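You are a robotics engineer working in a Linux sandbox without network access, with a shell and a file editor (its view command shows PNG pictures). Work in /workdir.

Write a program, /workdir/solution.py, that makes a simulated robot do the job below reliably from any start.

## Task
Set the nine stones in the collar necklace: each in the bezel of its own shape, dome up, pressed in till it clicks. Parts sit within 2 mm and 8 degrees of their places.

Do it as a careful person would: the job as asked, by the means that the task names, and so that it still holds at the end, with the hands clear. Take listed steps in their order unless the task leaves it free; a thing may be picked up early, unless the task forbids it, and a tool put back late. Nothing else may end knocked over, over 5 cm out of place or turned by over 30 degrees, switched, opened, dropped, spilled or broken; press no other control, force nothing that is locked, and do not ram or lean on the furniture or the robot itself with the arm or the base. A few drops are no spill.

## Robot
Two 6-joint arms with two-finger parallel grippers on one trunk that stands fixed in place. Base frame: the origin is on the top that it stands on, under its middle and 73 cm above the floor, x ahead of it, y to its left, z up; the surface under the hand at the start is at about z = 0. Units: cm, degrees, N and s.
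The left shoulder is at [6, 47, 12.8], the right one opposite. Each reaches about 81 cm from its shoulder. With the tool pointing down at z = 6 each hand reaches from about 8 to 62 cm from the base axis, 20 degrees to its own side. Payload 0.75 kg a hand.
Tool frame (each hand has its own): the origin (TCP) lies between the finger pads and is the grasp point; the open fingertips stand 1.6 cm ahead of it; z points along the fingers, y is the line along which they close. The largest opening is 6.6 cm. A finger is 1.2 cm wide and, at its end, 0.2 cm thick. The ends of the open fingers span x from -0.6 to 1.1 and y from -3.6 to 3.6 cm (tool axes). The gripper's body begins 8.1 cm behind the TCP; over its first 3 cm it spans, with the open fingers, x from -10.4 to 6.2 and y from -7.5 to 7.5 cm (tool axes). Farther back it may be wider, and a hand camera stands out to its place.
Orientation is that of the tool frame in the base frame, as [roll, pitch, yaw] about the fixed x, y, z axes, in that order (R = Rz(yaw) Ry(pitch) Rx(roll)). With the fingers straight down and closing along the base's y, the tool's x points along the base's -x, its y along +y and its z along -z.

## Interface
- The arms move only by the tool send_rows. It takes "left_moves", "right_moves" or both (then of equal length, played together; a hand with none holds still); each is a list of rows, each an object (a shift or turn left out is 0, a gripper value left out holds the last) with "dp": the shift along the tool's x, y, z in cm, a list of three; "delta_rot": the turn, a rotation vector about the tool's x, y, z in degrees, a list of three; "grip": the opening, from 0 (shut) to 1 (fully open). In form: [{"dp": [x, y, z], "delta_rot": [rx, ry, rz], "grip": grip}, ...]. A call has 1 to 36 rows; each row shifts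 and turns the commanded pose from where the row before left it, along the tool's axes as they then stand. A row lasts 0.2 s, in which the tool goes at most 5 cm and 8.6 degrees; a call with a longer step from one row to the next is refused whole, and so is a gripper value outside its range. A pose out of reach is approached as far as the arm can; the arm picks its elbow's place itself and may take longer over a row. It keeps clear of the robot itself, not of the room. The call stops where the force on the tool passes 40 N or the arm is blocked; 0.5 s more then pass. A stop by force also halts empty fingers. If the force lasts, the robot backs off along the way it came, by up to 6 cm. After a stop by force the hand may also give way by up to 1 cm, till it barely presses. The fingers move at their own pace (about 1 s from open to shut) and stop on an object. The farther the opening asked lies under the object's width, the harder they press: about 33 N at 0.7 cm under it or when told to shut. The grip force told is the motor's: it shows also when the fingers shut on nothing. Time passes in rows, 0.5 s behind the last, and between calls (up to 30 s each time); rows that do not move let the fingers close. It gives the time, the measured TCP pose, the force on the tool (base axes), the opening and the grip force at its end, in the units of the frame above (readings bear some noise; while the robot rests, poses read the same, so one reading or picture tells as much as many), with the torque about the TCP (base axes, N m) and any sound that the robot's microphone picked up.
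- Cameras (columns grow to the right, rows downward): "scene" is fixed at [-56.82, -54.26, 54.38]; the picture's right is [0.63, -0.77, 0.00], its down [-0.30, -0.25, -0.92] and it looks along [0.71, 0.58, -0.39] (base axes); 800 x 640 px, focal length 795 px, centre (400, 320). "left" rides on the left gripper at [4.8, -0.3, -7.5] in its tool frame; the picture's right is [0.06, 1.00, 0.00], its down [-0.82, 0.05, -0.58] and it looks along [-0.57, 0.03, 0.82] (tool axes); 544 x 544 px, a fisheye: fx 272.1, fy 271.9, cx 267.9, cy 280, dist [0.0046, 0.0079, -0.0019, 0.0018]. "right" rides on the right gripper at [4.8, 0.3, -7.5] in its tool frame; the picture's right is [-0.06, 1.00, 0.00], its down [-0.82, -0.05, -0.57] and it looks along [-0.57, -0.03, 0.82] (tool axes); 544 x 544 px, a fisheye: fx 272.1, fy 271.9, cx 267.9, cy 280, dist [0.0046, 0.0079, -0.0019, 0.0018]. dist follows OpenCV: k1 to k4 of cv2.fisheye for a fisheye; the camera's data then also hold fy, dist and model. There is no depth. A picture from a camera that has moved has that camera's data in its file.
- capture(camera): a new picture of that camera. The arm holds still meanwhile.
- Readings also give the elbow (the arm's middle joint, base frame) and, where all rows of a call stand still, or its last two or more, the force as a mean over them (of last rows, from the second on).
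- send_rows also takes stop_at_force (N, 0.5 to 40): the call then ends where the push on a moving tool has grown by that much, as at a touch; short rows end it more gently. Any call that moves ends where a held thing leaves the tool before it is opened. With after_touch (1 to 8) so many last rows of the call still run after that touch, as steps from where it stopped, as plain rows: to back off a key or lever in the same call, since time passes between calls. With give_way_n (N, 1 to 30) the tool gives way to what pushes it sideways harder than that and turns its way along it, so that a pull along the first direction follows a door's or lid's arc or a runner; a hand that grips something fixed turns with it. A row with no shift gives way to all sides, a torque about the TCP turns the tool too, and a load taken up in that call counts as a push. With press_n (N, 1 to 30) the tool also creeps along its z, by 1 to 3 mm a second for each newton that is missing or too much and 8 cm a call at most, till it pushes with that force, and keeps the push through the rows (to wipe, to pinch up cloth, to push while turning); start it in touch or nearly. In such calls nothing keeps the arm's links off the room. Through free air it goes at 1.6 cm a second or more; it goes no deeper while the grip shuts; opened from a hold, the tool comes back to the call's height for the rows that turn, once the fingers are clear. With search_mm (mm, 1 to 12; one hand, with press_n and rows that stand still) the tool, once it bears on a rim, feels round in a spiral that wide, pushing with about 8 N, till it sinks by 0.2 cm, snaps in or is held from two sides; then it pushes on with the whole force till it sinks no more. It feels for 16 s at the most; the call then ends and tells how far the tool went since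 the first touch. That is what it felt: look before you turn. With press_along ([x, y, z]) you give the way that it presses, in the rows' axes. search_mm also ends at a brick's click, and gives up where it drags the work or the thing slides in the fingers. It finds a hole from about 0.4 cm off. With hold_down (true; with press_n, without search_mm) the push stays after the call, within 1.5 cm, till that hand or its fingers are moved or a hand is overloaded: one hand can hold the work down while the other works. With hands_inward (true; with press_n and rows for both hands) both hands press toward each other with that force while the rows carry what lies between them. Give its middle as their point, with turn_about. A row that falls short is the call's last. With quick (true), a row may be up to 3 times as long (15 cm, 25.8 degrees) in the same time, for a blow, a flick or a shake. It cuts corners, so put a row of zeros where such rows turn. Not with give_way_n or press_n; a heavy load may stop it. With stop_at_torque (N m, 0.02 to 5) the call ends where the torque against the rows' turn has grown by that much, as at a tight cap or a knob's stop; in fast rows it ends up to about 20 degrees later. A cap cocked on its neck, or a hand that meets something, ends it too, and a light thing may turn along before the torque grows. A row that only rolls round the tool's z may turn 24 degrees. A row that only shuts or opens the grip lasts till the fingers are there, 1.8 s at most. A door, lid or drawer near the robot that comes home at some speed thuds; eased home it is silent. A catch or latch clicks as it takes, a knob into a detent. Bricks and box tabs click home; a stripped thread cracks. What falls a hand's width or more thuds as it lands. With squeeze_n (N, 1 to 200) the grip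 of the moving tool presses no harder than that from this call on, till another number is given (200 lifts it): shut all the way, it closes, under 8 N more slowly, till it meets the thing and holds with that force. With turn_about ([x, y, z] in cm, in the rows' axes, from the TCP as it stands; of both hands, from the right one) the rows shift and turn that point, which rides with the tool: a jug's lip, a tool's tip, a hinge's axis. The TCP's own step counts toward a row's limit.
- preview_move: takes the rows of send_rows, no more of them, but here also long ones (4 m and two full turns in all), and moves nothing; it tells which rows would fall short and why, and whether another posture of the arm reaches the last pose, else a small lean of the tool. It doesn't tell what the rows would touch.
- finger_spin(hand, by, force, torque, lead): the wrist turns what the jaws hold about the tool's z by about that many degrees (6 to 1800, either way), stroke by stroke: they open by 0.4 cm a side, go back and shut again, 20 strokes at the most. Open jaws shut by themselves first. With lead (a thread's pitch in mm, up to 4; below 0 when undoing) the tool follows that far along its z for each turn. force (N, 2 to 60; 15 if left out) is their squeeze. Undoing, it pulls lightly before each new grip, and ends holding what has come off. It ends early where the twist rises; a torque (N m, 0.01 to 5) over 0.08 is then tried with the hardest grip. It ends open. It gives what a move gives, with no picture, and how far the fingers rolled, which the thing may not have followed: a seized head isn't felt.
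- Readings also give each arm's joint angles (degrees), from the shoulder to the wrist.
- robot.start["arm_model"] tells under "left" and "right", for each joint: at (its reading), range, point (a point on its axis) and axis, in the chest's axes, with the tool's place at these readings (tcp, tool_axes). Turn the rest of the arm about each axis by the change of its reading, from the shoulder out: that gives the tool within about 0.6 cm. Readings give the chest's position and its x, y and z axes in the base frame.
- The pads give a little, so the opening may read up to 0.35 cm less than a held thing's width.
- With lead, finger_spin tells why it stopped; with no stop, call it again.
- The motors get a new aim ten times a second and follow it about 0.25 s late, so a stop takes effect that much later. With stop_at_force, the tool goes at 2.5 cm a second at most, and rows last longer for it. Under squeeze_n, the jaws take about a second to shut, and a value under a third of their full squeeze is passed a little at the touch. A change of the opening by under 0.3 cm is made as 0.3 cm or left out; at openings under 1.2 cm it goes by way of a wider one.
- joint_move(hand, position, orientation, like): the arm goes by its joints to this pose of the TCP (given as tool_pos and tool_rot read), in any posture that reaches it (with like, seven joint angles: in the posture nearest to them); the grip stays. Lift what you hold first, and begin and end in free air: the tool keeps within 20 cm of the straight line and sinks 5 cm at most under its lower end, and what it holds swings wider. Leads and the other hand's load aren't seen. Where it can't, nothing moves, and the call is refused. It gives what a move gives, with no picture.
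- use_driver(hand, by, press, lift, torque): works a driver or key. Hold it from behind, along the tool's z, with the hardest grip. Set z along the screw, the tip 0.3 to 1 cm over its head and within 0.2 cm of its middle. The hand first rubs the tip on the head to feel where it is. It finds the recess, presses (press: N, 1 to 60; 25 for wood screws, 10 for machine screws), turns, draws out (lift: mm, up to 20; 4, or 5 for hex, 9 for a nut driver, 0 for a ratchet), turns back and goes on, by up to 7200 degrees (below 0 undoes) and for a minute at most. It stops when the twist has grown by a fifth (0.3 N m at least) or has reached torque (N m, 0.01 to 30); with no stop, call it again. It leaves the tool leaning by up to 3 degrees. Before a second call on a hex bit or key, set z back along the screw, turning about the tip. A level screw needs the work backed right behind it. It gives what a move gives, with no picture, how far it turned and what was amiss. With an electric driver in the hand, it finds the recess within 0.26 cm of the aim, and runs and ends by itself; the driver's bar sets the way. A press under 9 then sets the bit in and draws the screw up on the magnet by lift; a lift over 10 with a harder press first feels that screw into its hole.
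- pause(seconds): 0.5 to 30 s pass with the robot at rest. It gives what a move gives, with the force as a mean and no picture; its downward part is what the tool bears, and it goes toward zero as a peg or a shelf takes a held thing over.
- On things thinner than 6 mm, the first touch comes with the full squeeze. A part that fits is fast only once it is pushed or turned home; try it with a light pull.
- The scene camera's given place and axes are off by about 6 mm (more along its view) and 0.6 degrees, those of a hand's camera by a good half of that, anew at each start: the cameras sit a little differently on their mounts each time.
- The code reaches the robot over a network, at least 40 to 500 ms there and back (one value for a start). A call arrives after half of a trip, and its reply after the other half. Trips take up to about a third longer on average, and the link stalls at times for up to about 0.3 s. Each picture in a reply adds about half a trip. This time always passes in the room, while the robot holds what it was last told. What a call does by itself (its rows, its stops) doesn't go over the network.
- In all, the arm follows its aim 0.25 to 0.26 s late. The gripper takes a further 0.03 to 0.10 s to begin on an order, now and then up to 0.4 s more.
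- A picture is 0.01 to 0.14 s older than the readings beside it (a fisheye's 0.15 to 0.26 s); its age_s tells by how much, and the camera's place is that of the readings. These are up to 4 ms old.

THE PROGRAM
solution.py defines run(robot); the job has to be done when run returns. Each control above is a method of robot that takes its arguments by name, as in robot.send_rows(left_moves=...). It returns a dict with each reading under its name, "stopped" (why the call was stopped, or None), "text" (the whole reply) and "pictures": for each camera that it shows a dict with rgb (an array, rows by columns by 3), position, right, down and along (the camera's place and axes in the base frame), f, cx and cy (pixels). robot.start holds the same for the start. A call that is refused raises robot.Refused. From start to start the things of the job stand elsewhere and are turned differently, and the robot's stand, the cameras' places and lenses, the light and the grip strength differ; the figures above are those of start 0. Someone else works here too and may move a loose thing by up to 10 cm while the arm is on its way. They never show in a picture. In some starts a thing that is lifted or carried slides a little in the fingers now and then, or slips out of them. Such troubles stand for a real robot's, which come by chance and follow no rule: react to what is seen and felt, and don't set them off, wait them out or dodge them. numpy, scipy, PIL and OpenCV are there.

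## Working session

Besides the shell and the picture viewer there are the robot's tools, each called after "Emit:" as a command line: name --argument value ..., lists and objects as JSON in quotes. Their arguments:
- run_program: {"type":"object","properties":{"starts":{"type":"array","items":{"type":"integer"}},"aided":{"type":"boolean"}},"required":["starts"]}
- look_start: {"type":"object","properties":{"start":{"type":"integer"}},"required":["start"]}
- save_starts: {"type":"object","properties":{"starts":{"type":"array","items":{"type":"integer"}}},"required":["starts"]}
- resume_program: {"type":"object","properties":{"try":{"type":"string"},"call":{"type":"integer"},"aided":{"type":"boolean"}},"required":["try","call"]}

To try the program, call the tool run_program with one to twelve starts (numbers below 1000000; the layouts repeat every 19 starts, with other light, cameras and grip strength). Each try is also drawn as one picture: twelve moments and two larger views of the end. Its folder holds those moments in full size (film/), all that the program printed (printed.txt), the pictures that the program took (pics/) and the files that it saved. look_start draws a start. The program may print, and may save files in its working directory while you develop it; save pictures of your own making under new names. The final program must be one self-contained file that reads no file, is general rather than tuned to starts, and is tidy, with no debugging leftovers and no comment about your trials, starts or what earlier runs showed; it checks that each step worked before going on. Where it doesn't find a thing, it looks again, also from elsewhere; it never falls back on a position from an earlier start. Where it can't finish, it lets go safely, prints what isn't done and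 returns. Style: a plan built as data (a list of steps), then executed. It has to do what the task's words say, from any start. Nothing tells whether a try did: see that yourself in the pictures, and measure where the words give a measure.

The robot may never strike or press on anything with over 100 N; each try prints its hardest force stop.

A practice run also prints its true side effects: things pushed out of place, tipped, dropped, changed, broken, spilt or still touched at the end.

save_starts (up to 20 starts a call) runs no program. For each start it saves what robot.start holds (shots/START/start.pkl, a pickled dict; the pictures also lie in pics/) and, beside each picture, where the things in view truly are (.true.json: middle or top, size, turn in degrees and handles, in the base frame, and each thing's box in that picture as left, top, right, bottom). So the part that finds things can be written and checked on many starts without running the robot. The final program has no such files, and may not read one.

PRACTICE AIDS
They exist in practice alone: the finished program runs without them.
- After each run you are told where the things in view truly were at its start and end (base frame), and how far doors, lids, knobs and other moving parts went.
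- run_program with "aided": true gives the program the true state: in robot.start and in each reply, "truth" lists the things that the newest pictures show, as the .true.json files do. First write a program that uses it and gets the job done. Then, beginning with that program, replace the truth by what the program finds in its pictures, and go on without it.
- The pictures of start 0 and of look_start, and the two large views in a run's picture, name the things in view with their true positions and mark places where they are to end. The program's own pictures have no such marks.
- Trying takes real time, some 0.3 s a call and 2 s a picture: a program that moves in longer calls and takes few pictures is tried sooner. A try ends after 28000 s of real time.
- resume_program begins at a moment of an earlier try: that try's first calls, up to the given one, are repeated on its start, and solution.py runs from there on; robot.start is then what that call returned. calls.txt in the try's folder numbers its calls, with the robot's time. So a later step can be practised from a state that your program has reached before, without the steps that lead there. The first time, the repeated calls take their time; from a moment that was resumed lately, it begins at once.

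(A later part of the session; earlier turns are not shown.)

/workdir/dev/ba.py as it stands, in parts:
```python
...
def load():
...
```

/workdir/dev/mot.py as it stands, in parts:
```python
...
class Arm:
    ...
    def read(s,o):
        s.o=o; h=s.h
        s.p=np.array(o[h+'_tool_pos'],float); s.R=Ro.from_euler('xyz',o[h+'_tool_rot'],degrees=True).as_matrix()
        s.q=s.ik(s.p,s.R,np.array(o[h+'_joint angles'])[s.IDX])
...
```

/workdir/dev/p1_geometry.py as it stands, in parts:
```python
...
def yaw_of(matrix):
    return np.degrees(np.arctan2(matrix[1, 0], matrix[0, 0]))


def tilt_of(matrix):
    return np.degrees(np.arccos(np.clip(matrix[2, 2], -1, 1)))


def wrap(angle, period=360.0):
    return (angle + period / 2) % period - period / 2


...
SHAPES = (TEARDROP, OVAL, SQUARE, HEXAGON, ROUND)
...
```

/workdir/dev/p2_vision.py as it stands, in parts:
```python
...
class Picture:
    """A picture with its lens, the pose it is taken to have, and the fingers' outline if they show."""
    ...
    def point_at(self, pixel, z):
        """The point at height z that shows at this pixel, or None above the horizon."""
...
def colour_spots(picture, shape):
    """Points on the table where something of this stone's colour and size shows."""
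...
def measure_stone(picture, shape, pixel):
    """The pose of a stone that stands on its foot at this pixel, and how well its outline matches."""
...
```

```bash
cd /workdir; cat dev/p2_vision.py; cat dev/mot.py; cat dev/logwrap.py
```

```text
# ---------------------------------------------------------------------------------------------------
# Pictures

def camera_pose(data):
    matrix = pose(data["position"])
    matrix[:3, :3] = Rotation.from_matrix(np.array([data["right"], data["down"], data["along"]]).T).as_matrix()
    return matrix


class Picture:
    """A picture with its lens, the pose it is taken to have, and the fingers' outline if they show."""

    def __init__(self, data, camera, mount=None, opening=None):
        self.rgb = np.asarray(data["rgb"], np.float32)
        self.camera = camera
        self.focal = np.array([data["f"], data.get("fy", data["f"])])
        self.centre = np.array([data["cx"], data["cy"]])
        self.fisheye = np.r_[data["dist"][::-1], 1] if data.get("model") == "fisheye" else None
        self.grey = self.rgb.min(2)
        red, green, blue = np.moveaxis(self.rgb, 2, 0)
        self.chroma = np.stack([0.707 * (red - green), 0.408 * (red + green - 2 * blue)])
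        self.tips = None
        if mount is not None:
            corners = (FINGER[0] + [0, opening / 2, 0]) * [[1, -1, 1], [1, 1, 1]]
            self.tips = self.pixels(transform(inverse(mount), corners))

    def pixels(self, points):
        """Where points of the camera's frame show."""
        xy, z = points[..., :2], points[..., 2:]
        if self.fisheye is None:
            return xy / z * self.focal + self.centre
        angle = np.arctan2(np.linalg.norm(xy, axis=-1, keepdims=True), z)
        return unit(xy) * angle * np.polyval(self.fisheye, angle ** 2) * self.focal + self.centre

    def project(self, points):
        return self.pixels(transform(inverse(self.camera), points))

    def point_at(self, pixel, z):
        """The point at height z that shows at this pixel, or None above the horizon."""
        xy = (np.asarray(pixel) - self.centre) / self.focal
        ray = np.r_[xy, 1]
        if self.fisheye is not None:
            angle = np.linalg.norm(xy)
            for _ in range(5):
                angle = np.linalg.norm(xy) / np.polyval(self.fisheye, angle ** 2)
            ray = np.r_[unit(xy) * np.sin(angle), np.cos(angle)]
        ray = self.camera[:3, :3] @ unit(ray)
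        return None if ray[2] > -0.15 else self.camera[:3, 3] + ray * (z - self.camera[2, 3]) / ray[2]

    def shows(self, pixels, between_fingers=False):
        """Which pixels lie in the picture and are not covered by the fingers."""
        u, v = pixels[..., 0], pixels[..., 1]
        height, width = self.grey.shape
        inside = (u > 4) & (v > 4) & (u < width - 5) & (v < height - 5)
        if self.fisheye is not None:
            inside &= np.linalg.norm(pixels - self.centre, axis=-1) < 1.075 * self.focal[0]
        if self.tips is not None:
            (left, left_v), (right, right_v) = self.tips
            outside = np.maximum(np.maximum(left - u, u - right), 0)
            free = v < np.interp(u, [left, right], [left_v, right_v]) - 7 + np.minimum(0.36 * outside, 40)
            inside &= free | (between_fingers & (u > left) & (u < right) & (v < left_v + 150))
        return inside


def sample(image, pixels):
    return ndimage.map_coordinates(image, [pixels[..., 1], pixels[..., 0]], order=1, mode="nearest")


def profiles(image, pixels, normals, reach):
    """The image along each normal, in quarter pixels and a little beyond the reach."""
    steps = np.arange(-reach - 2, reach + 2.01, 0.25)
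    line = pixels[:, None] + normals[:, None] * steps[:, None]
    return sum(sample(image, line + side * across(normals)[:, None]) for side in (-1, 0, 1)) / 3


def steepest_fall(values, reach, least):
    """Where each profile falls fastest, counted from its middle, and whether that is a clear edge."""
    steps = np.arange(-reach - 2, reach + 2.01, 0.25)
    fall = -4 * ndimage.gaussian_filter1d(values, 3, axis=1, order=1)
    peak = np.zeros(fall.shape, bool)
    peak[:, 8:-8] = (fall[:, 8:-8] >= fall[:, 7:-9]) & (fall[:, 8:-8] > fall[:, 9:-7])
    best = np.clip(np.argmax(np.where(peak, fall * np.exp(-0.35 * (steps / reach) ** 2), 0), axis=1), 1, None)
    rows = np.arange(len(best))
    before, top, after = fall[rows, best - 1], fall[rows, best], fall[rows, best + 1]
    offset = steps[best] + 0.125 * (before - after) / np.minimum(before - 2 * top + after, -1e-6)
    return offset, peak[rows, best] & (top > least)


@dataclass
class Fit:
    pose: np.ndarray  # in the camera's frame
    spread: np.ndarray  # covariance of a twist in the thing's own frame
    points: int  # outline points that should show
    match: float  # the share of them that lie on an edge


def fit_outline(picture, guess, sigmas, find_edges, reaches):
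    """Moves a thing's pose in the camera's frame till its outline lies on the picture's edges.

    find_edges(pose, reach) gives the outline's points in the thing's frame, and for each its normal in
    the picture, the offset of the nearest edge, whether there is one, and a weight. sigmas tell how
    sure the guess is, as a twist in the thing's frame.
    """
    twist, prior = np.zeros(6), np.diag(1 / np.square(sigmas))
    for reach in reaches:
        points, normals, offsets, found, weights = find_edges(guess @ from_twist(twist), reach)
        if found.sum() < 8:
            return Fit(guess, np.linalg.inv(prior), len(points), 0.0)

        def along_normals(at):
            return np.sum(picture.pixels(transform(guess @ from_twist(at), points)) * normals, axis=1)

        edges = along_normals(twist) + offsets
        for _ in range(4):
            now = along_normals(twist)
            slopes = np.stack([(along_normals(twist + 1e-4 * axis) - now) / 1e-4 for axis in np.eye(6)], 1)
            trust = found * weights / (1 + (4 * (edges - now) / reach) ** 2)
            normal_matrix = slopes.T @ (slopes * trust[:, None]) + prior
            twist = twist + np.linalg.solve(normal_matrix, slopes.T @ (trust * (edges - now)) - prior @ twist)
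    match = np.mean(found & (abs(edges - along_normals(twist)) < 0.8))
    return Fit(guess @ from_twist(twist), np.linalg.inv(normal_matrix), len(points), match)


def edge_normals(picture, seen_pose, points, tangents):
    """Pixels of points on edges, and the edges' normals there."""
    pixels = picture.pixels(transform(seen_pose, points))
    return pixels, across(unit(picture.pixels(transform(seen_pose, points + 0.01 * tangents)) - pixels))


def fit_fingers(picture, mount, opening):
    """The tool's pose in the frame of its own camera, from the fingers' outline."""
    points, tangents = [], []
    for side in (-1, 1):
        corners = (FINGER + [0, opening / 2, 0]) * [1, side, 1]
        for start, end, count, margin in ((2, 0, 24, 0.06), (0, 1, 8, 0.2), (1, 3, 24, 0.06)):
            edge = corners[end] - corners[start]
            points.append(corners[start] + np.linspace(margin, 1 - margin, count)[:, None] * edge)
            tangents.append(np.tile(side * edge, (count, 1)))
    points, tangents = np.vstack(points), np.vstack(tangents)
    brightness = picture.rgb.mean(2)

    def find_edges(tool, reach):
        pixels, normals = edge_normals(picture, tool, points, tangents)
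        return (points, normals, *steepest_fall(profiles(brightness, pixels, normals, reach), reach, 5), 1.0)

    fits = [fit_outline(picture, inverse(mount) @ pose((x, 0, 0)), [1, 1, 1, 0.01, 0.01, 0.01], find_edges,
                        (20, 12, 7, 4, 2, 2)) for x in (0, -0.5, 0.5)]
    return max(fits, key=lambda fit: fit.match)


def visible_edges(picture, seen_pose, edges):
    """Those of the necklace's edges that should show: points, directions to the dark side, weights."""
    from_dark = np.sum((inverse(seen_pose)[:2, 3] - edges[:, :2]) * edges[:, 2:4], axis=1) > 0
    points = with_z(edges[:, :2], np.where(from_dark, edges[:, 5], edges[:, 4]))
    shown = picture.shows(picture.pixels(transform(seen_pose, points)))
    return points[shown], edges[shown, 2:4], edges[shown, 6]


def fit_necklace(picture, necklace, edges, doubt):
    """The necklace's pose in the camera's frame; doubt is how far, in cm, the guess may be off."""
    guess = inverse(picture.camera) @ necklace
    colourful = cv2.dilate(np.uint8(np.linalg.norm(picture.chroma, axis=0) > 35), np.ones((9, 9), np.uint8))
    smooth = ndimage.gaussian_filter(picture.grey, 2.5)

    def contrast(seen_pose):
        points, to_dark, _ = visible_edges(picture, seen_pose, edges[::2])
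        light, dark = (sample(smooth, picture.pixels(transform(seen_pose, points + with_z(side * to_dark, 0))))
                       for side in (-0.25, 0.25))
        return np.clip(light - dark, -40, 40).sum()

    def find_edges(seen_pose, reach):
        points, to_dark, weights = visible_edges(picture, seen_pose, edges)
        pixels, normals = edge_normals(picture, seen_pose, points, with_z(across(to_dark), 0))
        bare = sample(colourful, pixels) == 0
        offsets, found = steepest_fall(profiles(picture.grey, pixels, normals, reach), reach, 4)
        return points[bare], normals[bare], offsets[bare], found[bare], weights[bare]

    if doubt < 0.5:
        return fit_outline(picture, guess, [1, 1, 1, 3, 3, 3], find_edges, (6, 4, 3, 2, 2))
    grid = np.arange(-doubt, doubt + 0.01, 0.3)
    starts = [max((guess @ level((x, y, z), yaw) for x in grid for y in grid), key=contrast)
              for z in (-0.8, 0.8) for yaw in (-3, 3)]
    fits = [fit_outline(picture, start, [2, 2, 2, 4, 4, 4], find_edges, (12, 9, 7, 5, 4, 3, 3, 2, 2)) for start in starts]
    return max(fits, key=lambda fit: fit.match * fit.points)


def search_necklace(picture):
    """Roughly where on the table the necklace lies, and how well its pattern matches there."""
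    cell, half = 0.3, 42
    xs, ys = np.arange(-5, 62, cell), np.arange(-55, 55, cell)
    table = np.stack([*np.meshgrid(xs, ys, indexing="ij"), np.full((len(xs), len(ys)), PLATE_TOP)], -1)
    pixels = picture.project(table)
    shown = picture.shows(pixels, between_fingers=True)
    brightness = np.log(sample(picture.rgb.mean(2), pixels) + 20)
    plan = np.where(shown, brightness, brightness[shown].mean()).astype(np.float32)
    outer, inner = plate_edges()
    pad = PAD_HALF * [[1, 1], [1, -1], [-1, -1], [-1, 1]]
    areas = [(pad, 0), (np.vstack([outer, inner[::-1]]), 1)] + [(b.shape.outline + [b.x, b.y], 0) for b in BEZELS]
    best = (-1.0, None)
    for yaw in range(0, 360, 6):
        pattern = np.ones((2 * half + 1, 2 * half + 1), np.float32)
        for polygon, value in areas:
            corners = polygon @ level((0, 0, 0), yaw)[:2, :2].T / cell + half
            cv2.fillPoly(pattern, [np.int32(np.round(corners[:, ::-1]))], value)
        scores = cv2.matchTemplate(plan, cv2.GaussianBlur(pattern, (0, 0), 1.2), cv2.TM_CCOEFF_NORMED)
        row, column = np.unravel_index(np.argmax(scores), scores.shape)
        if scores[row, column] > best[0]:
            best = (scores[row, column], level((xs[row + half], ys[column + half], 0), yaw))
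    return best


def fit_stone(picture, shape, guess, sigmas, reaches=(6, 4, 2.5, 2)):
    """A stone's pose in the camera's frame, from the outline of its colour."""

    def find_edges(seen_pose, reach):
        corners = picture.pixels(transform(seen_pose, shape.mesh))
        hull = cv2.convexHull(np.float32(corners), returnPoints=False)[:, 0]
        first, second, share, normals = trace(corners[hull], 1.5)
        points = shape.mesh[hull[first]] * (1 - share) + shape.mesh[hull[second]] * share
        pixels = picture.pixels(transform(seen_pose, points))
        colours = np.stack([profiles(plane, pixels, normals, reach) for plane in picture.chroma], -1)
        inner = [np.median(sample(plane, (pixels + pixels.mean(0)) / 2)) for plane in picture.chroma]
        towards_stone = unit(inner - colours[:, -1])
        return (points, normals, *steepest_fall(np.sum(colours * towards_stone[:, None], -1), reach, 2.5), 1.0)

    return fit_outline(picture, guess, sigmas, find_edges, reaches)


def colour_spots(picture, shape):
    """Points on the table where something of this stone's colour and size shows."""
    hue, saturation, value = np.moveaxis(cv2.cvtColor(cv2.blur(picture.rgb, (3, 3)) / 255, cv2.COLOR_RGB2HSV), 2, 0)
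    low, high = shape.hues
    mask = ((hue - low) % 360 < high - low) & (saturation > 0.27) & (value > 0.18)
    if shape in (OVAL, HEXAGON):
        wood = (hue > 25) & (hue < 45) & (saturation > 0.2) & (value > 0.3)
        wood_hue, wood_saturation = (np.median(hue[wood]), np.median(saturation[wood])) if wood.any() else (33, 0.4)
        if shape is OVAL:
            mask &= saturation > 0.38
        else:
            mask &= hue * saturation > 1.42 * wood_hue * wood_saturation
    mask = cv2.morphologyEx(np.uint8(mask), cv2.MORPH_OPEN, np.ones((3, 3), np.uint8))
    mask = cv2.morphologyEx(mask, cv2.MORPH_CLOSE, np.ones((5, 5), np.uint8))
    spots = []
    for contour in cv2.findContours(mask, cv2.RETR_EXTERNAL, cv2.CHAIN_APPROX_NONE)[0]:
        hull = cv2.moments(cv2.convexHull(contour))
        if hull["m00"] < 12:
            continue
        pixel = np.array([hull["m10"], hull["m01"]]) / hull["m00"]
        point = picture.point_at(pixel, BOARD_TOP + 0.6)
        if point is not None and 0 < point[0] < 55 and abs(point[1]) < 50:
            expected = cv2.contourArea(cv2.convexHull(np.float32(picture.project(shape.mesh + point - [0, 0, 0.6]))))
            if 0.35 < hull["m00"] / expected < 1.9:
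                spots.append(pixel)
    return spots


def measure_stone(picture, shape, pixel):
    """The pose of a stone that stands on its foot at this pixel, and how well its outline matches."""
    best = None
    for z in (BOARD_TOP, PAD_TOP):
        middle = picture.point_at(pixel, z + 0.55) - [0, 0, 0.55]
        for yaw in np.arange(0, shape.period, 30):
            guess = inverse(picture.camera) @ level(middle, yaw)
            fit = fit_stone(picture, shape, guess, [1, 1, 0.7, 0.3, 0.3, 0.1 if shape is ROUND else 30])
            if best is None or fit.match > best.match:
                best = fit
        if best.match > 0.85:
            break
    return picture.camera @ best.pose, best.match


import numpy as np, cv2
from scipy.spatial.transform import Rotation as Ro
DOWN=np.array([[-1.,0,0],[0,1,0],[0,0,-1]])
def Rz(a): return Ro.from_euler('z',a,degrees=True).as_matrix()
def rot(v): return Ro.from_rotvec(v,degrees=True).as_matrix()
def rvec(R): return Ro.from_matrix(R).as_rotvec(degrees=True)
class Arm:
    IDX=[0,1,3,4,5,6]
    def __init__(s,robot,h):
        s.robot=robot; s.h=h
        start=robot.start
        m=start['arm_model'][h]
        C=np.array(start['chest axes'],float).T; c=np.array(start['chest position'],float)
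        s.q0=np.array(m['at'])[s.IDX]
        s.pts=np.array(m['point'])[s.IDX]@C.T+c
        ax=np.array(m['axis'])[s.IDX]@C.T; s.ax=ax/np.linalg.norm(ax,axis=1)[:,None]
        s.tcp=C@np.array(m['tcp'])+c
        s.R0=Ro.from_matrix(C@np.array(m['tool_axes']).T).as_matrix()
        s.read(start); s.cmd=(s.p,s.R); s.qc=s.q.copy()
        s.half=np.array([.3,.55,.47,.15,.15,.3]); s.mid=np.zeros(6)
    def fk(s,q):
        R=np.eye(3);t=np.zeros(3);A=[];P=[]
        for a,p,d in zip(s.ax,s.pts,np.radians(q-s.q0)):
            A.append(R@a);P.append(R@p+t)
            Q=cv2.Rodrigues(a*d)[0]
            t=R@(p-Q@p)+t;R=R@Q
        p=R@s.tcp+t
        A=np.array(A)
        return p,R@s.R0,np.vstack([np.cross(A,p-np.array(P)).T*np.pi/180,A.T])
    def ik(s,p,R,q):
        q=np.array(q,float)
        for _ in range(30):
            a,B,J=s.fk(q)
            e=np.r_[p-a,rvec(R@B.T)]
            d=np.linalg.solve(J.T@J+1e-6*np.eye(6),J.T@e); 
            q+=d*min(1,20/max(1e-9,abs(d).max()))
            if abs(d).max()<1e-4: break
        return q
    def read(s,o):
        s.o=o; h=s.h
        s.p=np.array(o[h+'_tool_pos'],float); s.R=Ro.from_euler('xyz',o[h+'_tool_rot'],degrees=True).as_matrix()
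        s.q=s.ik(s.p,s.R,np.array(o[h+'_joint angles'])[s.IDX])
    def move(s,p,R,grip=None,step=3.,rstep=6.5,hold=1,**k):
        p=np.array(p,float); rv=rvec(R@s.R.T)
        n=int(max(1,np.ceil(np.linalg.norm(p-s.p)/step),np.ceil(np.linalg.norm(rv)/rstep)))
        q=s.q; qc=s.qc.copy(); rows=[]; way=np.zeros(6); pc,Rc=s.cmd
        for i in range(1,n+1):
            qn=s.ik(s.p+(p-s.p)*i/n,rot(rv*i/n)@s.R,q)
            go=abs(qn-q)>np.array([.025,.03,.04,.12,.08,.2])/n
            way=np.where(go,np.sign(qn-q),way)
            qc=np.where(way!=0,qn+s.mid+way*s.half,qc); q=qn
            pn,Rn,_=s.fk(qc)
            r=dict(dp=(Rc.T@(pn-pc)).tolist(),delta_rot=rvec(Rc.T@Rn).tolist())
            if grip is not None: r['grip']=grip
            rows.append(r); pc,Rc=pn,Rn
        rows+=[dict(dp=[0,0,0])]*hold
        q0=s.q
        for i in range(0,len(rows),36):
            s.read(s.robot.send_rows(**{s.h+'_moves':rows[i:i+36]},**k))
        s.cmd=(pc,Rc); s.qc=qc
        lag=qc-s.q
        moved=(way!=0)&(abs(s.q-q0)>0.1)
        err=lag-s.mid-way*s.half
        s.mid+=np.where(way!=0,0.5*err,0)
        s.robot.note(lag=lag,way=way,qt=q,q=s.q,pt=p,Rt=R,mid=s.mid.copy())
        print(s.h,'t',s.o['clock'],'to',p,'err',s.p-p,'rerr',rvec(s.R@R.T),'way',way.astype(int),'lag',lag,s.o['stopped'] or '')


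# ---- development wrapper
import pickle as _pickle, time as _time
class _Log:
    def __init__(s,r):
        s._r=r; s.start=r.start; s.Refused=r.Refused; s.log=[]; s.tag=''; s.t0=_time.time()
    def __getattr__(s,name):
        def f(**k):
            t=_time.time()
            o=getattr(s._r,name)(**k)
            s.log.append(dict(name=name,tag=s.tag,args=k,out=o,wall=_time.time()-t))
            return o
        return f
    def note(s,**k):
        if s.log: s.log[-1].setdefault('notes',{}).update(k)
_run=run
def run(robot):
    np.set_printoptions(precision=2,suppress=True,linewidth=200)
    r=_Log(robot)
    try: _run(r)
    finally:
        print('wall',round(_time.time()-r.t0),'in pictures',round(sum(e['wall'] for e in r.log if e['name']=='capture')),'n',sum(e['name']=='capture' for e in r.log),'in moves',round(sum(e['wall'] for e in r.log if e['name']!='capture')))
        _pickle.dump(dict(start=robot.start,log=r.log),open('log.pkl','wb'))
```

```bash
cd /workdir; cat dev/cal.py; echo ------; cat dev/cal2.py; echo ------; cat dev/t1.py; echo ------; cat dev/e3.py; echo -----; cat dev/vis.py; echo ----; cat shots/0/pics/*right*.true.json | head -c 2500
```

```text
from ba import *
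from kin import Arm
A=load(); m,poses=pickle.load(open('ba1.pkl','rb'))
for p,(R,t) in zip(A,poses): p['R'],p['t']=R,t
for run in ('005_start7','005_start26'):
  for h in ('left','right'):
    P=[p for p in A if p['run']==run and p['cam']==h]
    P=[p for i,p in enumerate(P) if i!=4 and not (run=='005_start26' and h=='left' and i==0)]
    arm=Arm(P[0]['start'],h)
    for p in P:
        o=p['read']; p['pr']=np.array(o[h+'_tool_pos']); p['Rr']=Ro.from_euler('xyz',o[h+'_tool_rot'],degrees=True).as_matrix()
        p['q']=arm.ik(p['pr'],p['Rr'],np.array(o[h+'_joint angles'])[arm.IDX])
    Rc=Ro.from_matrix(np.mean([p['Rr'].T@campose(p)[0] for p in P],0)).as_matrix(); tc=np.mean([p['Rr'].T@(campose(p)[1]-p['pr']) for p in P],0)
    print(run,h,'mount',tc,Ro.from_matrix(Rc).as_rotvec(degrees=True))
    for mode in ('joint','joint+base','rigid'):
        def res(x,pr=True):
            out=[]
            for p in P:
                a,B,_=arm.fk(p['q']+x[:6]*(mode!='rigid'))
                if mode=='rigid':
                    B=Ro.from_rotvec(x[3:6],degrees=True).as_matrix()@B; a=a+x[:3]
                if mode=='joint+base': a=a+x[12:15]
                R=B@Ro.from_rotvec(x[9:12],degrees=True).as_matrix()@Rc; t=a+B@(tc+x[6:9])
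                out.append(np.r_[(p['t']+p['c']-t)/.04,Ro.from_matrix(p['R']@R.T).as_rotvec(degrees=True)/.2])
            if not pr: return np.array(out)*np.r_[[.04]*3,[.2]*3]
            return np.r_[np.ravel(out),x[:6]/3,x[6:9]/.5,x[9:12]/(.4 if mode!='rigid' else 3),x[12:]/1]
        x=opt.least_squares(res,np.zeros(15)).x
        r=res(x,False); print('  ',mode,x.round(2),'rms',r.std(0).round(2))
        if mode=='joint+base' and run=='005_start7': print(r.round(2))
------
from ba import *
from kin import Arm
A=load(); m,poses=pickle.load(open('ba1.pkl','rb'))
for p,(R,t) in zip(A,poses): p['R'],p['t']=R,t
OUT=[]
for run in ('005_start7','005_start26'):
  st,ALL=pics('../runs/'+run)
  for h in ('left','right'):
    P=[p for p in A if p['run']==run and p['cam']==h]
    P=[p for i,p in enumerate(P) if i!=4 and not (run=='005_start26' and h=='left' and i==0)]
    Q=[p for p in ALL if p['cam']==h]
    arm=Arm(st,h)
    for p in P+Q:
        o=p['read']; p['pr']=np.array(o[h+'_tool_pos']); p['Rr']=Ro.from_euler('xyz',o[h+'_tool_rot'],degrees=True).as_matrix()
        p['q']=arm.ik(p['pr'],p['Rr'],np.array(o[h+'_joint angles'])[arm.IDX])
    Rc=Ro.from_matrix(np.mean([p['Rr'].T@campose(p)[0] for p in P],0)).as_matrix(); tc=np.mean([p['Rr'].T@(campose(p)[1]-p['pr']) for p in P],0)
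    def f(x,p):
        a,B,_=arm.fk(p['q']+x[:6]); a=a+x[12:15]
        return B@Ro.from_rotvec(x[9:12],degrees=True).as_matrix()@Rc,a+B@(tc+x[6:9])
    def res(x):
        out=[]
        for p in P:
            R,t=f(x,p)
            out.append(np.r_[(p['t']+p['c']-t)/.04,Ro.from_matrix(p['R']@R.T).as_rotvec(degrees=True)/.2])
        return np.r_[np.ravel(out),x[:6]/[1,.7,1,3,3,3],x[6:9]/.5,x[9:12]/.4,x[12:]/1]
    x=opt.least_squares(res,np.zeros(15)).x
    for p in Q:
        p['R'],p['t']=f(x,p); p['Rm']=Ro.from_rotvec(x[9:12],degrees=True).as_matrix()@Rc; p['tm']=tc+x[6:9]; p['run']=run; p['T']=st['truth']; OUT.append(p)
pickle.dump(OUT,open('calpics.pkl','wb'))
------
exec(open('p1_geometry.py').read()+open('p2_vision.py').read())
import pickle,json,time,sys
np.set_printoptions(precision=2,suppress=True,linewidth=200)
def tool(o,h):
    T=pose(o[h+'_tool_pos']); T[:3,:3]=Rotation.from_euler('xyz',o[h+'_tool_rot'],degrees=True).as_matrix(); return T
for i in range(19):
    s=pickle.load(open(f'../shots/{i}/start.pkl','rb'))
    T={}
    for c in ['scene','left','right']:
        for t in json.load(open(f'../shots/{i}/pics/000_{c}.true.json'))['things']: T[(t['name'],tuple(t['centre']))]=t
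    for c in ('scene','left','right'):
        d=s['pictures'][c]; t0=time.time(); msg=''
        if c=='scene': P=Picture(d,camera_pose(d))
        else:
            m=inverse(tool(s,c))@camera_pose(d); P=Picture(d,camera_pose(d),m,6.6)
            f=fit_fingers(P,m,6.6); m=inverse(f.pose); P=Picture(d,camera_pose(d),m,6.6); msg='fing %.2f %s'%(f.match,m[:3,3])
        sc,N=search_necklace(P); msg+=' neck %.2f %s %d'%(sc,N[:2,3],yaw_of(N))
        if c!='scene' and sc>.5:
            f=fit_necklace(P,N,necklace_edges(BEZELS),1.2); msg+=' fit %d %.2f %s'%(f.points,f.match,to_twist(P.camera@f.pose))
        hit=0;false=[];miss=[]
        for sh in SHAPES:
            sp=[P.point_at(u,1.5) for u in colour_spots(P,sh)]
            tr=[np.array(t['centre']) for t in T.values() if t['name'].startswith(sh.name)]
            for p in sp:
                if min(np.linalg.norm((p-t)[:2]) for t in tr)>4: false.append((sh.name[0],p[:2].round().tolist()))
            for t in tr:
                if any(np.linalg.norm((p-t)[:2])<4 for p in sp): hit+=1
                elif P.shows(P.project(t),True): miss.append((sh.name[0],P.project(t).round().tolist()))
        print(i,c,msg,'hit',hit,'miss',miss,'false',false)
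------
def run(robot):
    A={h:Arm(robot,h) for h in ('left','right')}
    T={}
    for t in robot.start['truth']: T.setdefault(t['name'],[]).append(t)
    c=np.array(T['collar necklace'][0]['centre'])*[1,1,0]
    for h,sg in (('left',1),('right',-1)):
        A[h].move([30,38*sg,20],DOWN)
    for h,sg in (('left',1),('right',-1)):
        a=A[h]
        def shot(p,yaw,grip=None,tilt=(0,0),tag='',again=True):
            robot.tag=tag
            R=rot([tilt[0],tilt[1],0])@Rz(yaw*sg)@DOWN
            a.move(p,R,grip)
            if again: a.move(p,R)
            robot.capture(camera=h)
        M=np.array([1,sg,1])
        shot(c+M*[8,14,14],0,1,tag='n')
        shot(c+M*[3,2,12],0,tag='n')
        shot(c+M*[2,0,7],0,.28,tag='n')
        shot(c+M*[3,8,6],0,.28,tag='n')
        shot(c+M*[0,8,6],-60,.28,tag='n')
        shot(c+M*[0,12,9],-90,.6,tag='n')
        shot(c+M*[-3,6,6],-180,.28,tag='n')
        shot(c+M*[-5.5,3,6],-180,.28,tag='n')
        shot(c+M*[-6,0,6],-180,.4,tag='n')
        shot(c+M*[-3,3,12],-180,0,tag='n')
        shot(c+M*[0,20,8],-130,1,tag='n')
        shot(c+M*[6,22,8],-50,1,tag='n')
        for name in T:
            for t in T[name]:
                if 'stone' in name and (t['centre'][1]-c[1])*sg>0:
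                    shot(np.array(t['centre'])+[0,0,3.5],-50,1,tag=name,again=False)
        a.move([30,38*sg,20],DOWN)
-----
import numpy as np, cv2, pickle, json
from scipy.spatial.transform import Rotation as Ro
from scipy import ndimage as ndi, optimize as opt
np.set_printoptions(precision=3,suppress=True,linewidth=220)
def campose(p):
    R=Ro.from_matrix(np.array([p['right'],p['down'],p['along']]).T).as_matrix()
    return R,np.array(p['position'],float)
def proj(p,Xc):
    if p.get('model')=='fisheye':
        r=np.hypot(Xc[...,0],Xc[...,1]); th=np.arctan2(r,Xc[...,2]); k=p['dist']; t2=th*th
        d=th*(1+t2*(k[0]+t2*(k[1]+t2*(k[2]+t2*k[3]))))/np.maximum(r,1e-9)
        return np.stack([p['f']*d*Xc[...,0]+p['cx'],p['fy']*d*Xc[...,1]+p['cy']],-1)
    return np.stack([p['f']*Xc[...,0]/Xc[...,2]+p['cx'],p['f']*Xc[...,1]/Xc[...,2]+p['cy']],-1)
def rays(p,uv):
    uv=np.asarray(uv,float)
    x=(uv[...,0]-p['cx'])/p['f']; y=(uv[...,1]-p['cy'])/p.get('fy',p['f'])
    if p.get('model')=='fisheye':
        d=np.hypot(x,y); th=d.copy(); k=p['dist']
        for _ in range(6):
            t2=th*th; th=d/(1+t2*(k[0]+t2*(k[1]+t2*(k[2]+t2*k[3]))))
        s=np.sin(th)/np.maximum(d,1e-9)
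        return np.stack([x*s,y*s,np.cos(th)],-1)
    v=np.stack([x,y,np.ones_like(x)],-1); return v/np.linalg.norm(v,axis=-1,keepdims=True)
def rect(p,R,t,c,half,z,res):
    g=np.arange(-half,half,res)
    X=np.stack(list(np.meshgrid(c[0]+g,c[1]+g,indexing='ij'))+[np.full((len(g),len(g)),z)],-1)
    uv=proj(p,(X-t)@R).astype(np.float32)
    return cv2.remap(p['rgb'],uv[...,0],uv[...,1],cv2.INTER_CUBIC)
def save(n,im): cv2.imwrite('/workdir/v/'+n+'.png',im[...,::-1] if im.ndim==3 else im)
def pics(run,cam=None):
    L=pickle.load(open(run+'/log.pkl','rb'));out=[];last=L['start']
    for e in L['log']:
        if 'left_tool_pos' in e['out']: last=e['out']
        if e['name']=='capture' and (cam is None or e['args']['camera']==cam):
            out.append(dict(e['out']['pictures'][e['args']['camera']],cam=e['args']['camera'],read=last,tag=e['tag'],truth=e['out'].get('truth')))
    return L['start'],out
----
{"time_s": 0.0, "things": [{"name": "teardrop stone", "centre": [26.2, -20.9, 1.6], "size": [2.6, 3.3, 1.4], "yaw": -12.0, "tilt": 0, "foot_top_z": [0.9, 2.3], "box": [428, 83, 458, 110]}, {"name": "oval stone", "centre": [31.5, 13.9, 1.6], "size": [1.8, 2.5, 1.4], "yaw": 145.0, "tilt": 0, "foot_top_z": [0.9, 2.3], "box": [566, 161, 571, 171]}, {"name": "oval stone", "centre": [15.5, -21.0, 1.6], "size": [1.8, 2.5, 1.4], "yaw": -70.0, "tilt": 0, "foot_top_z": [0.9, 2.3], "box": [429, 13, 458, 41]}, {"name": "square stone", "centre": [20.5, -23.1, 1.6], "size": [1.8, 1.8, 1.4], "yaw": 143.0, "tilt": 0, "foot_top_z": [0.9, 2.3], "box": [418, 44, 445, 69]}, {"name": "square stone", "centre": [12.4, 23.7, 0.7], "size": [1.8, 1.8, 1.4], "yaw": 160.0, "tilt": 0, "foot_top_z": [0.0, 1.4]}, {"name": "hexagonal stone", "centre": [25.2, 11.7, 1.6], "size": [2.2, 1.9, 1.4], "yaw":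 -117.0, "tilt": 0, "foot_top_z": [0.9, 2.3]}, {"name": "hexagonal stone", "centre": [32.7, -20.6, 1.6], "size": [2.2, 1.9, 1.4], "yaw": 161.0, "tilt": 0, "foot_top_z": [0.9, 2.3], "box": [433, 131, 452, 150]}, {"name": "round stone", "centre": [18.5, 8.0, 1.6], "size": [1.7, 1.7, 1.4], "yaw": 160.0, "tilt": 0, "foot_top_z": [0.9, 2.3]}, {"name": "round stone", "centre": [24.3, -33.3, 0.7], "size": [1.7, 1.7, 1.4], "yaw": -64.0, "tilt": 0, "foot_top_z": [0.0, 1.4], "box": [351, 65, 369, 81]}, {"name": "collar necklace", "centre": [22.5, -5.5, 1.9], "size": [21.6, 20.0, 2.1], "yaw": -90.0, "tilt": 0, "foot_top_z": [0.9, 3.0], "box": [405, -14, 573, 183]}, {"name": "grey bead board", "centre": [22.5, -5.5, 0.6], "size": [54.0, 26.0, 1.2], "yaw": -90.0, "tilt": 0, "foot_top_z": [0.0, 1.2], "box": [326, -31, 577, 204]}]}
```

View /workdir/start0/pics/000_left.png

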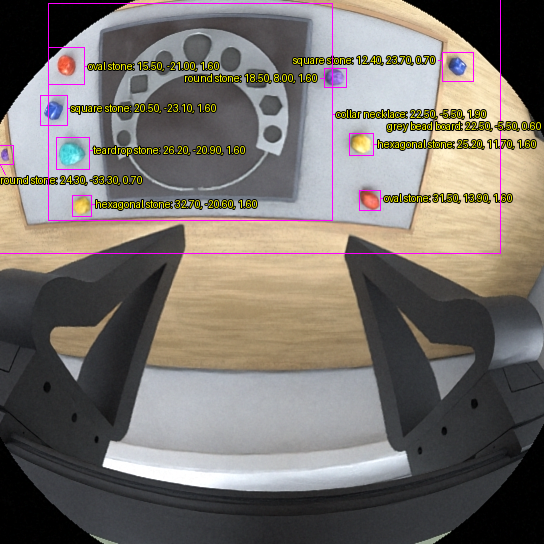

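View /workdir/start0/pics/000_scene.png

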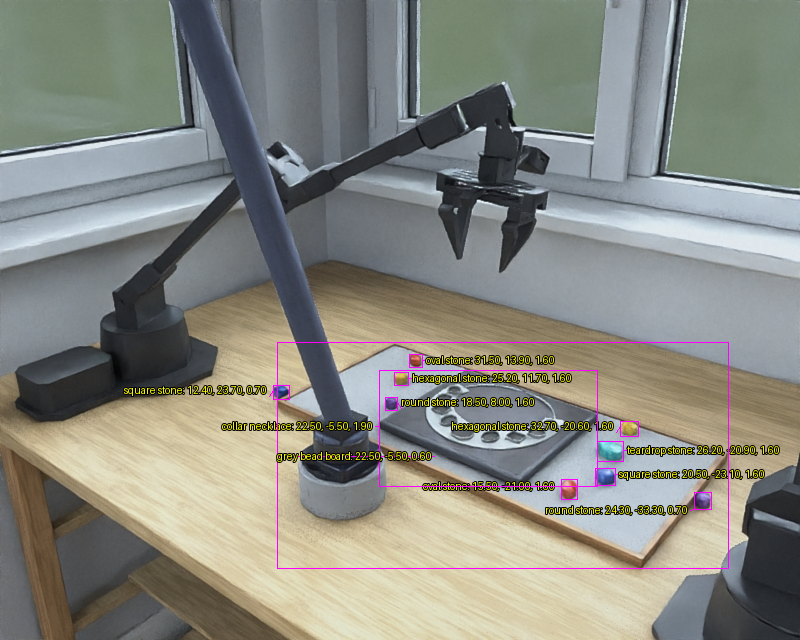

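```bash
cd /workdir/dev; cat > t2.py <<'EOF'
exec(open('p1_geometry.py').read()+open('p2_vision.py').read())
import pickle,json,time,sys
np.set_printoptions(precision=2,suppress=True,linewidth=200)
A=pickle.load(open('calpics.pkl','rb'))
for k,p in enumerate(A):
    h=p['cam']
    cam=np.eye(4); cam[:3,:3]=p['R']; cam[:3,3]=p['t']
    m=np.eye(4); m[:3,:3]=p['Rm']; m[:3,3]=p['tm']
    P=Picture(p,cam,m,p['read'][h+'_width'])
    t0=time.time()
    for sh in SHAPES:
        for u in colour_spots(P,sh):
            if np.linalg.norm(P.point_at(u,1.5)-cam[:3,3])>20: continue
            S,match=measure_stone(P,sh,u)
            tr=min([t for t in p['T'] if t['name'].startswith(sh.name)],key=lambda t:np.linalg.norm(np.array(t['centre'][:2])-S[:2,3]))
            print(k,p['run'][4:],h,p['tag'][:5],sh.name[:5],'px',u.round(),'d %.1f'%np.linalg.norm(S[:3,3]-cam[:3,3]),'match %.2f'%match,'err',S[:3,3]-np.array(tr['centre'])+[0,0,.7],'yaw %.1f'%wrap(yaw_of(S)-tr['yaw']-90,sh.period),'tilt %.1f'%tilt_of(S))
    #print('t',time.time()-t0)
EOF
time python3 t2.py
```

```text
3 start7 left n hexag px [490. 190.] d 18.6 match 1.00 err [-0.01  0.09  0.16] yaw 0.8 tilt 0.0
3 start7 left n round px [419. 281.] d 19.0 match 0.93 err [ 0.26  0.36 -0.26] yaw -5.0 tilt 0.0
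4 start7 left n oval px [464. 251.] d 19.0 match 1.00 err [ 0.24  0.04 -0.04] yaw 0.2 tilt 0.0
4 start7 left n hexag px [409.  21.] d 15.2 match 0.68 err [-0.01  0.03  0.2 ] yaw 0.7 tilt 0.0
4 start7 left n round px [464. 157.] d 16.8 match 0.99 err [ 0.23  0.14 -0.14] yaw -5.0 tilt 0.0
5 start7 left n oval px [432. 200.] d 20.1 match 0.91 err [ 0.19 -0.05 -0.14] yaw 3.3 tilt 0.0
5 start7 left n hexag px [265.  63.] d 16.6 match 0.98 err [-0.07  0.09 -0.08] yaw -0.4 tilt 0.0
5 start7 left n round px [380. 132.] d 17.7 match 0.84 err [ 0.14  0.02 -0.26] yaw -5.0 tilt 0.0
6 start7 left n hexag px [ 41. 190.] d 19.1 match 1.00 err [-0.06  0.16  0.07] yaw -0.3 tilt 0.0
6 start7 left n round px [62. 66.] d 17.3 match 0.84 err [ 0.04  0.28 -0.15] yaw -5.0 tilt 0.0
10 start7 left n oval px [452. 210.] d 20.0 match 1.00 err [ 0.   -0.12 -0.02] yaw 1.0 tilt 0.0
10 start7 left n squar px [ 96. 134.] d 19.5 match 0.85 err [-0.28  0.12 -0.07] yaw 0.3 tilt 0.0
10 start7 left n hexag px [251. 218.] d 16.5 match 1.00 err [-0.17 -0.04  0.01] yaw 0.1 tilt 0.0
10 start7 left n round px [375. 199.] d 17.3 match 0.92 err [-0.04 -0.16 -0.18] yaw -5.0 tilt 0.0
11 start7 left n hexag px [155. 143.] d 16.4 match 1.00 err [-0.11 -0.04  0.1 ] yaw 0.1 tilt 0.0
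11 start7 left n round px [213. 250.] d 17.9 match 0.98 err [ 0.02 -0.24 -0.28] yaw -5.0 tilt 0.0
12 start7 left oval  oval px [281. 236.] d 13.6 match 0.90 err [ 0.05 -0.06 -0.07] yaw 1.0 tilt 0.0
12 start7 left oval  round px [260. 109.] d 12.3 match 1.00 err [-0.05  0.01 -0.06] yaw -5.0 tilt 0.0
13 start7 left squar squar px [280. 228.] d 13.5 match 0.83 err [-0.12 -0.1   0.13] yaw 0.9 tilt 0.1
13 start7 left squar hexag px [217. 369.] d 20.1 match 0.98 err [ 0.03 -0.24  0.02] yaw 4.0 tilt 0.0
14 start7 left hexag squar px [377.  19.] d 14.5 match 0.86 err [-0.1  -0.01  0.2 ] yaw 0.9 tilt 0.1
14 start7 left hexag hexag px [277. 236.] d 13.3 match 0.84 err [-0.04 -0.06  0.12] yaw 0.1 tilt 0.0
14 start7 left hexag round px [319. 337.] d 18.1 match 1.00 err [ 0.35 -0.27 -0.29] yaw -5.0 tilt 0.0
15 start7 left round oval px [289. 321.] d 16.9 match 0.92 err [ 0.17 -0.17 -0.13] yaw 1.4 tilt 0.0
15 start7 left round hexag px [207.  83.] d 12.7 match 0.97 err [-0.13 -0.01 -0.03] yaw 0.4 tilt 0.1
15 start7 left round round px [275. 233.] d 13.6 match 0.96 err [ 0.06 -0.09 -0.1 ] yaw -5.0 tilt 0.0
19 start7 right n teard px [ 63. 103.] d 15.3 match 0.98 err [ 0.01 -0.16 -0.01] yaw -0.4 tilt 0.0
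19 start7 right n hexag px [ 69. 278.] d 20.0 match 0.76 err [ 0.28 -0.42 -0.27] yaw 2.2 tilt 0.0
20 start7 right n squar px [ 49. 220.] d 19.1 match 1.00 err [ 0.17 -0.05 -0.04] yaw -3.2 tilt 0.0
20 start7 right n hexag px [34. 91.] d 17.8 match 0.61 err [ 0.16 -0.15 -0.07] yaw -2.3 tilt 0.0
21 start7 right n teard px [344.  95.] d 15.8 match 0.91 err [-0.12 -0.07 -0.1 ] yaw -0.4 tilt 0.0
21 start7 right n oval px [418.  72.] d 17.3 match 0.98 err [-0.17 -0.02 -0.03] yaw 0.7 tilt 0.0
21 start7 right n squar px [ 90. 159.] d 19.6 match 1.00 err [0.02 0.02 0.02] yaw 2.9 tilt 0.0
21 start7 right n hexag px [147.  45.] d 17.3 match 1.00 err [ 0.   -0.01  0.07] yaw -0.2 tilt 0.0
21 start7 right n round px [407.   9.] d 18.2 match 0.49 err [-0.22 -0.16 -0.23] yaw -0.0 tilt 0.0
22 start7 right n teard px [478. 235.] d 17.7 match 1.00 err [-0.07 -0.29 -0.06] yaw 0.3 tilt 0.0
23 start7 right n teard px [526. 196.] d 19.1 match 0.76 err [-0.01 -0.36 -0.1 ] yaw 0.7 tilt 0.0
26 start7 right n teard px [296. 267.] d 17.4 match 0.97 err [-0.17  0.02 -0.09] yaw 0.3 tilt 0.0
26 start7 right n oval px [360. 284.] d 18.8 match 0.81 err [-0.32  0.1  -0.22] yaw 0.8 tilt 0.0
26 start7 right n squar px [ 79. 161.] d 19.4 match 1.00 err [ 0.01  0.11 -0.11] yaw -1.6 tilt 0.0
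26 start7 right n hexag px [189. 116.] d 15.4 match 1.00 err [-0.02  0.02 -0.05] yaw -0.9 tilt 0.0
27 start7 right n teard px [461. 165.] d 18.0 match 0.99 err [-0.16 -0.02  0.  ] yaw 1.0 tilt 0.0
27 start7 right n oval px [497. 105.] d 19.2 match 0.99 err [-0.25  0.06 -0.06] yaw 1.2 tilt 0.0
27 start7 right n squar px [285. 315.] d 20.4 match 1.00 err [ 0.09  0.25 -0.29] yaw -0.9 tilt 0.0
27 start7 right n hexag px [288. 215.] d 15.7 match 0.96 err [-0.03  0.05 -0.07] yaw -1.6 tilt 0.0
27 start7 right n round px [461.  48.] d 18.3 match 0.63 err [-0.5   0.1  -0.44] yaw -0.0 tilt 0.0
28 start7 right teard teard px [242. 204.] d 12.2 match 0.96 err [ 0.04  0.05 -0.02] yaw 0.7 tilt 0.0
28 start7 right teard oval px [289. 104.] d 11.3 match 1.00 err [-0.04  0.06  0.05] yaw 0.1 tilt 0.0
28 start7 right teard round px [203.  42.] d 11.9 match 0.83 err [-0.02  0.01 -0.06] yaw -0.0 tilt 0.0
29 start7 right oval  teard px [213. 283.] d 14.6 match 0.94 err [ 0.06  0.09 -0.  ] yaw -1.7 tilt 0.1
29 start7 right oval  oval px [245. 209.] d 12.2 match 0.91 err [-0.    0.12  0.03] yaw -1.7 tilt 0.0
29 start7 right oval  round px [168. 156.] d 12.4 match 0.78 err [ 0.1   0.05 -0.18] yaw -0.0 tilt 0.0
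30 start7 right squar squar px [255. 207.] d 12.3 match 0.95 err [-0.04  0.    0.  ] yaw -0.6 tilt 0.1
30 start7 right squar hexag px [248.  19.] d 11.9 match 0.61 err [-0.07 -0.09 -0.03] yaw -0.2 tilt 0.0
31 start7 right hexag teard px [476. 143.] d 14.8 match 1.00 err [-0.13  0.   -0.  ] yaw 0.4 tilt 0.0
31 start7 right hexag squar px [262. 330.] d 17.0 match 0.96 err [ 0.07  0.12 -0.13] yaw -1.7 tilt 0.0
31 start7 right hexag hexag px [257. 207.] d 12.3 match 0.99 err [-0.01  0.01 -0.02] yaw -0.2 tilt 0.0
32 start7 right round teard px [273. 314.] d 16.2 match 1.00 err [ 0.09  0.13 -0.04] yaw -0.0 tilt 0.1
32 start7 right round oval px [313. 254.] d 13.7 match 0.86 err [ 0.02  0.18 -0.05] yaw -0.9 tilt 0.0
32 start7 right round round px [249. 205.] d 12.5 match 0.83 err [ 0.07  0.15 -0.15] yaw 0.0 tilt 0.0
35 start26 left n teard px [ 15. 112.] d 20.4 match 0.40 err [-0.03 -0.1   0.17] yaw -1.0 tilt 0.0
36 start26 left n hexag px [500. 178.] d 18.1 match 1.00 err [0.04 0.18 0.08] yaw 1.4 tilt 0.0
36 start26 left n round px [429. 269.] d 17.8 match 0.54 err [ 0.18  0.16 -0.01] yaw -5.0 tilt 0.0
37 start26 left n oval px [473. 241.] d 18.7 match 1.00 err [ 0.5   0.11 -0.19] yaw 0.1 tilt 0.0
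37 start26 left n round px [473. 143.] d 16.5 match 0.92 err [ 0.33  0.19 -0.13] yaw -5.0 tilt 0.0
38 start26 left n oval px [437. 188.] d 19.6 match 1.00 err [ 0.38 -0.05 -0.17] yaw 1.6 tilt 0.0
38 start26 left n hexag px [264.  45.] d 16.2 match 1.00 err [ 0.09  0.1  -0.07] yaw -0.8 tilt 0.0
38 start26 left n round px [383. 117.] d 17.1 match 0.91 err [ 0.28  0.03 -0.2 ] yaw -5.0 tilt 0.0
39 start26 left n hexag px [ 26. 180.] d 18.8 match 1.00 err [-0.02  0.36 -0.06] yaw -0.1 tilt 0.0
43 start26 left n oval px [461. 203.] d 19.6 match 0.96 err [ 0.35 -0.26 -0.14] yaw 0.5 tilt 0.0
43 start26 left n squar px [ 88. 124.] d 18.9 match 0.87 err [-0.02  0.13 -0.  ] yaw 0.7 tilt 0.0
43 start26 left n hexag px [250. 211.] d 15.6 match 0.99 err [ 0.07 -0.08  0.02] yaw 0.1 tilt 0.0
43 start26 left n round px [380. 191.] d 16.5 match 0.91 err [ 0.24 -0.2  -0.16] yaw -5.0 tilt 0.0
44 start26 left n oval px [231. 314.] d 20.1 match 0.98 err [ 0.36 -0.39 -0.26] yaw 0.6 tilt 0.0
44 start26 left n hexag px [148. 128.] d 15.9 match 1.00 err [ 0.1  -0.09  0.09] yaw -0.7 tilt 0.0
44 start26 left n round px [208. 241.] d 17.1 match 1.00 err [ 0.25 -0.36 -0.35] yaw -5.0 tilt 0.0
45 start26 left oval  oval px [276. 220.] d 12.8 match 0.94 err [ 0.21 -0.16 -0.08] yaw 1.6 tilt 0.0
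45 start26 left oval  round px [253.  84.] d 11.9 match 1.00 err [ 0.09 -0.05 -0.01] yaw -5.0 tilt 0.1
46 start26 left squar squar px [278. 213.] d 12.6 match 0.82 err [0.22 0.04 0.18] yaw 0.2 tilt 0.0
46 start26 left squar hexag px [213. 368.] d 19.5 match 1.00 err [ 0.6  -0.51 -0.31] yaw -0.5 tilt 0.0
47 start26 left hexag hexag px [274. 218.] d 12.5 match 0.84 err [ 0.25 -0.06  0.04] yaw -0.2 tilt 0.0
47 start26 left hexag round px [319. 330.] d 17.0 match 1.00 err [ 0.53 -0.21 -0.22] yaw -5.0 tilt 0.0
48 start26 left round oval px [291. 320.] d 16.0 match 1.00 err [ 0.36 -0.15 -0.07] yaw 2.9 tilt 0.0
48 start26 left round hexag px [204.  65.] d 12.2 match 0.94 err [ 0.07 -0.02  0.04] yaw 0.6 tilt 0.1
48 start26 left round round px [276. 224.] d 12.7 match 0.84 err [ 0.24 -0.06  0.  ] yaw -5.0 tilt 0.0
52 start26 right n teard px [ 59. 106.] d 15.6 match 1.00 err [-0.01 -0.16  0.08] yaw -0.2 tilt 0.0
52 start26 right n hexag px [ 66. 280.] d 20.2 match 0.75 err [ 0.26 -0.47 -0.2 ] yaw 1.1 tilt 0.0
53 start26 right n squar px [ 44. 226.] d 19.0 match 1.00 err [ 0.1  -0.03  0.02] yaw -2.0 tilt 0.0
53 start26 right n hexag px [28. 96.] d 17.5 match 0.56 err [ 0.01 -0.06  0.1 ] yaw -1.6 tilt 0.0
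54 start26 right n teard px [341.  94.] d 15.6 match 0.94 err [-0.09 -0.07 -0.03] yaw -0.2 tilt 0.0
54 start26 right n oval px [417.  71.] d 17.1 match 1.00 err [-0.15 -0.03 -0.02] yaw 0.6 tilt 0.0
54 start26 right n squar px [ 85. 160.] d 19.5 match 1.00 err [ 0.13  0.03 -0.01] yaw 0.6 tilt 0.0
54 start26 right n hexag px [143.  45.] d 17.1 match 1.00 err [ 0.01 -0.    0.15] yaw -0.1 tilt 0.0
54 start26 right n round px [405.   8.] d 17.7 match 0.41 err [-0.03 -0.04  0.18] yaw -0.0 tilt 0.0
55 start26 right n teard px [477. 230.] d 17.4 match 1.00 err [-0.06 -0.26  0.03] yaw -0.2 tilt 0.0
56 start26 right n teard px [524. 195.] d 19.2 match 0.81 err [-0.01 -0.38 -0.09] yaw -0.3 tilt 0.0
59 start26 right n teard px [295. 268.] d 17.1 match 0.93 err [-0.18  0.04 -0.02] yaw 0.3 tilt 0.0
59 start26 right n oval px [360. 285.] d 19.8 match 0.86 err [-0.94  0.58 -1.09] yaw 17.9 tilt 0.0
59 start26 right n squar px [ 75. 162.] d 19.4 match 1.00 err [ 0.07  0.17 -0.15] yaw -0.8 tilt 0.0
59 start26 right n hexag px [185. 116.] d 15.2 match 1.00 err [-0.04  0.03  0.03] yaw -0.9 tilt 0.0
60 start26 right n teard px [457. 161.] d 17.9 match 0.96 err [-0.18  0.    0.04] yaw -1.4 tilt 0.0
60 start26 right n oval px [493. 101.] d 19.3 match 0.89 err [-0.38  0.13 -0.15] yaw 0.3 tilt 0.0
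60 start26 right n squar px [283. 316.] d 20.1 match 1.00 err [ 0.03  0.18 -0.15] yaw -0.5 tilt 0.0
60 start26 right n hexag px [284. 214.] d 15.5 match 1.00 err [-0.05  0.05 -0.05] yaw 0.0 tilt 0.0
60 start26 right n round px [456.  44.] d 18.1 match 0.61 err [-0.47  0.06 -0.28] yaw -0.0 tilt 0.0
61 start26 right teard teard px [246. 209.] d 12.0 match 0.89 err [-0.01  0.08  0.07] yaw 0.3 tilt 0.0
61 start26 right teard oval px [295. 108.] d 11.0 match 1.00 err [-0.08  0.09  0.14] yaw 0.0 tilt 0.0
61 start26 right teard round px [206.  43.] d 11.5 match 0.80 err [-0.08  0.06  0.06] yaw -0.0 tilt 0.0
62 start26 right oval  teard px [210. 282.] d 14.7 match 0.94 err [0.07 0.07 0.06] yaw 0.2 tilt 0.1
62 start26 right oval  oval px [241. 206.] d 12.3 match 0.91 err [0.02 0.1  0.07] yaw -0.5 tilt 0.0
62 start26 right oval  round px [164. 154.] d 12.5 match 0.81 err [ 0.11  0.01 -0.11] yaw -0.0 tilt 0.0
63 start26 right squar squar px [253. 206.] d 12.3 match 0.98 err [-0.06  0.01  0.06] yaw -1.0 tilt 0.0
63 start26 right squar hexag px [245.  19.] d 12.0 match 0.66 err [-0.08 -0.08  0.01] yaw -0.0 tilt 0.1
64 start26 right hexag teard px [474. 135.] d 14.6 match 0.88 err [-0.18 -0.    0.04] yaw 0.3 tilt 0.0
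64 start26 right hexag squar px [258. 329.] d 16.8 match 0.87 err [ 0.08  0.15 -0.13] yaw -1.9 tilt 0.0
64 start26 right hexag hexag px [251. 203.] d 12.0 match 1.00 err [-0.08 -0.03  0.14] yaw -0.3 tilt 0.0
65 start26 right round teard px [269. 314.] d 16.1 match 0.91 err [ 0.09  0.19 -0.02] yaw 0.2 tilt 0.0
65 start26 right round oval px [309. 253.] d 13.5 match 0.89 err [-0.01  0.18  0.03] yaw -0.1 tilt 0.0
65 start26 right round round px [243. 205.] d 12.4 match 0.90 err [ 0.07  0.16 -0.11] yaw -0.0 tilt 0.0
real	0m11.892s
user	0m11.915s
sys	0m0.242s
```

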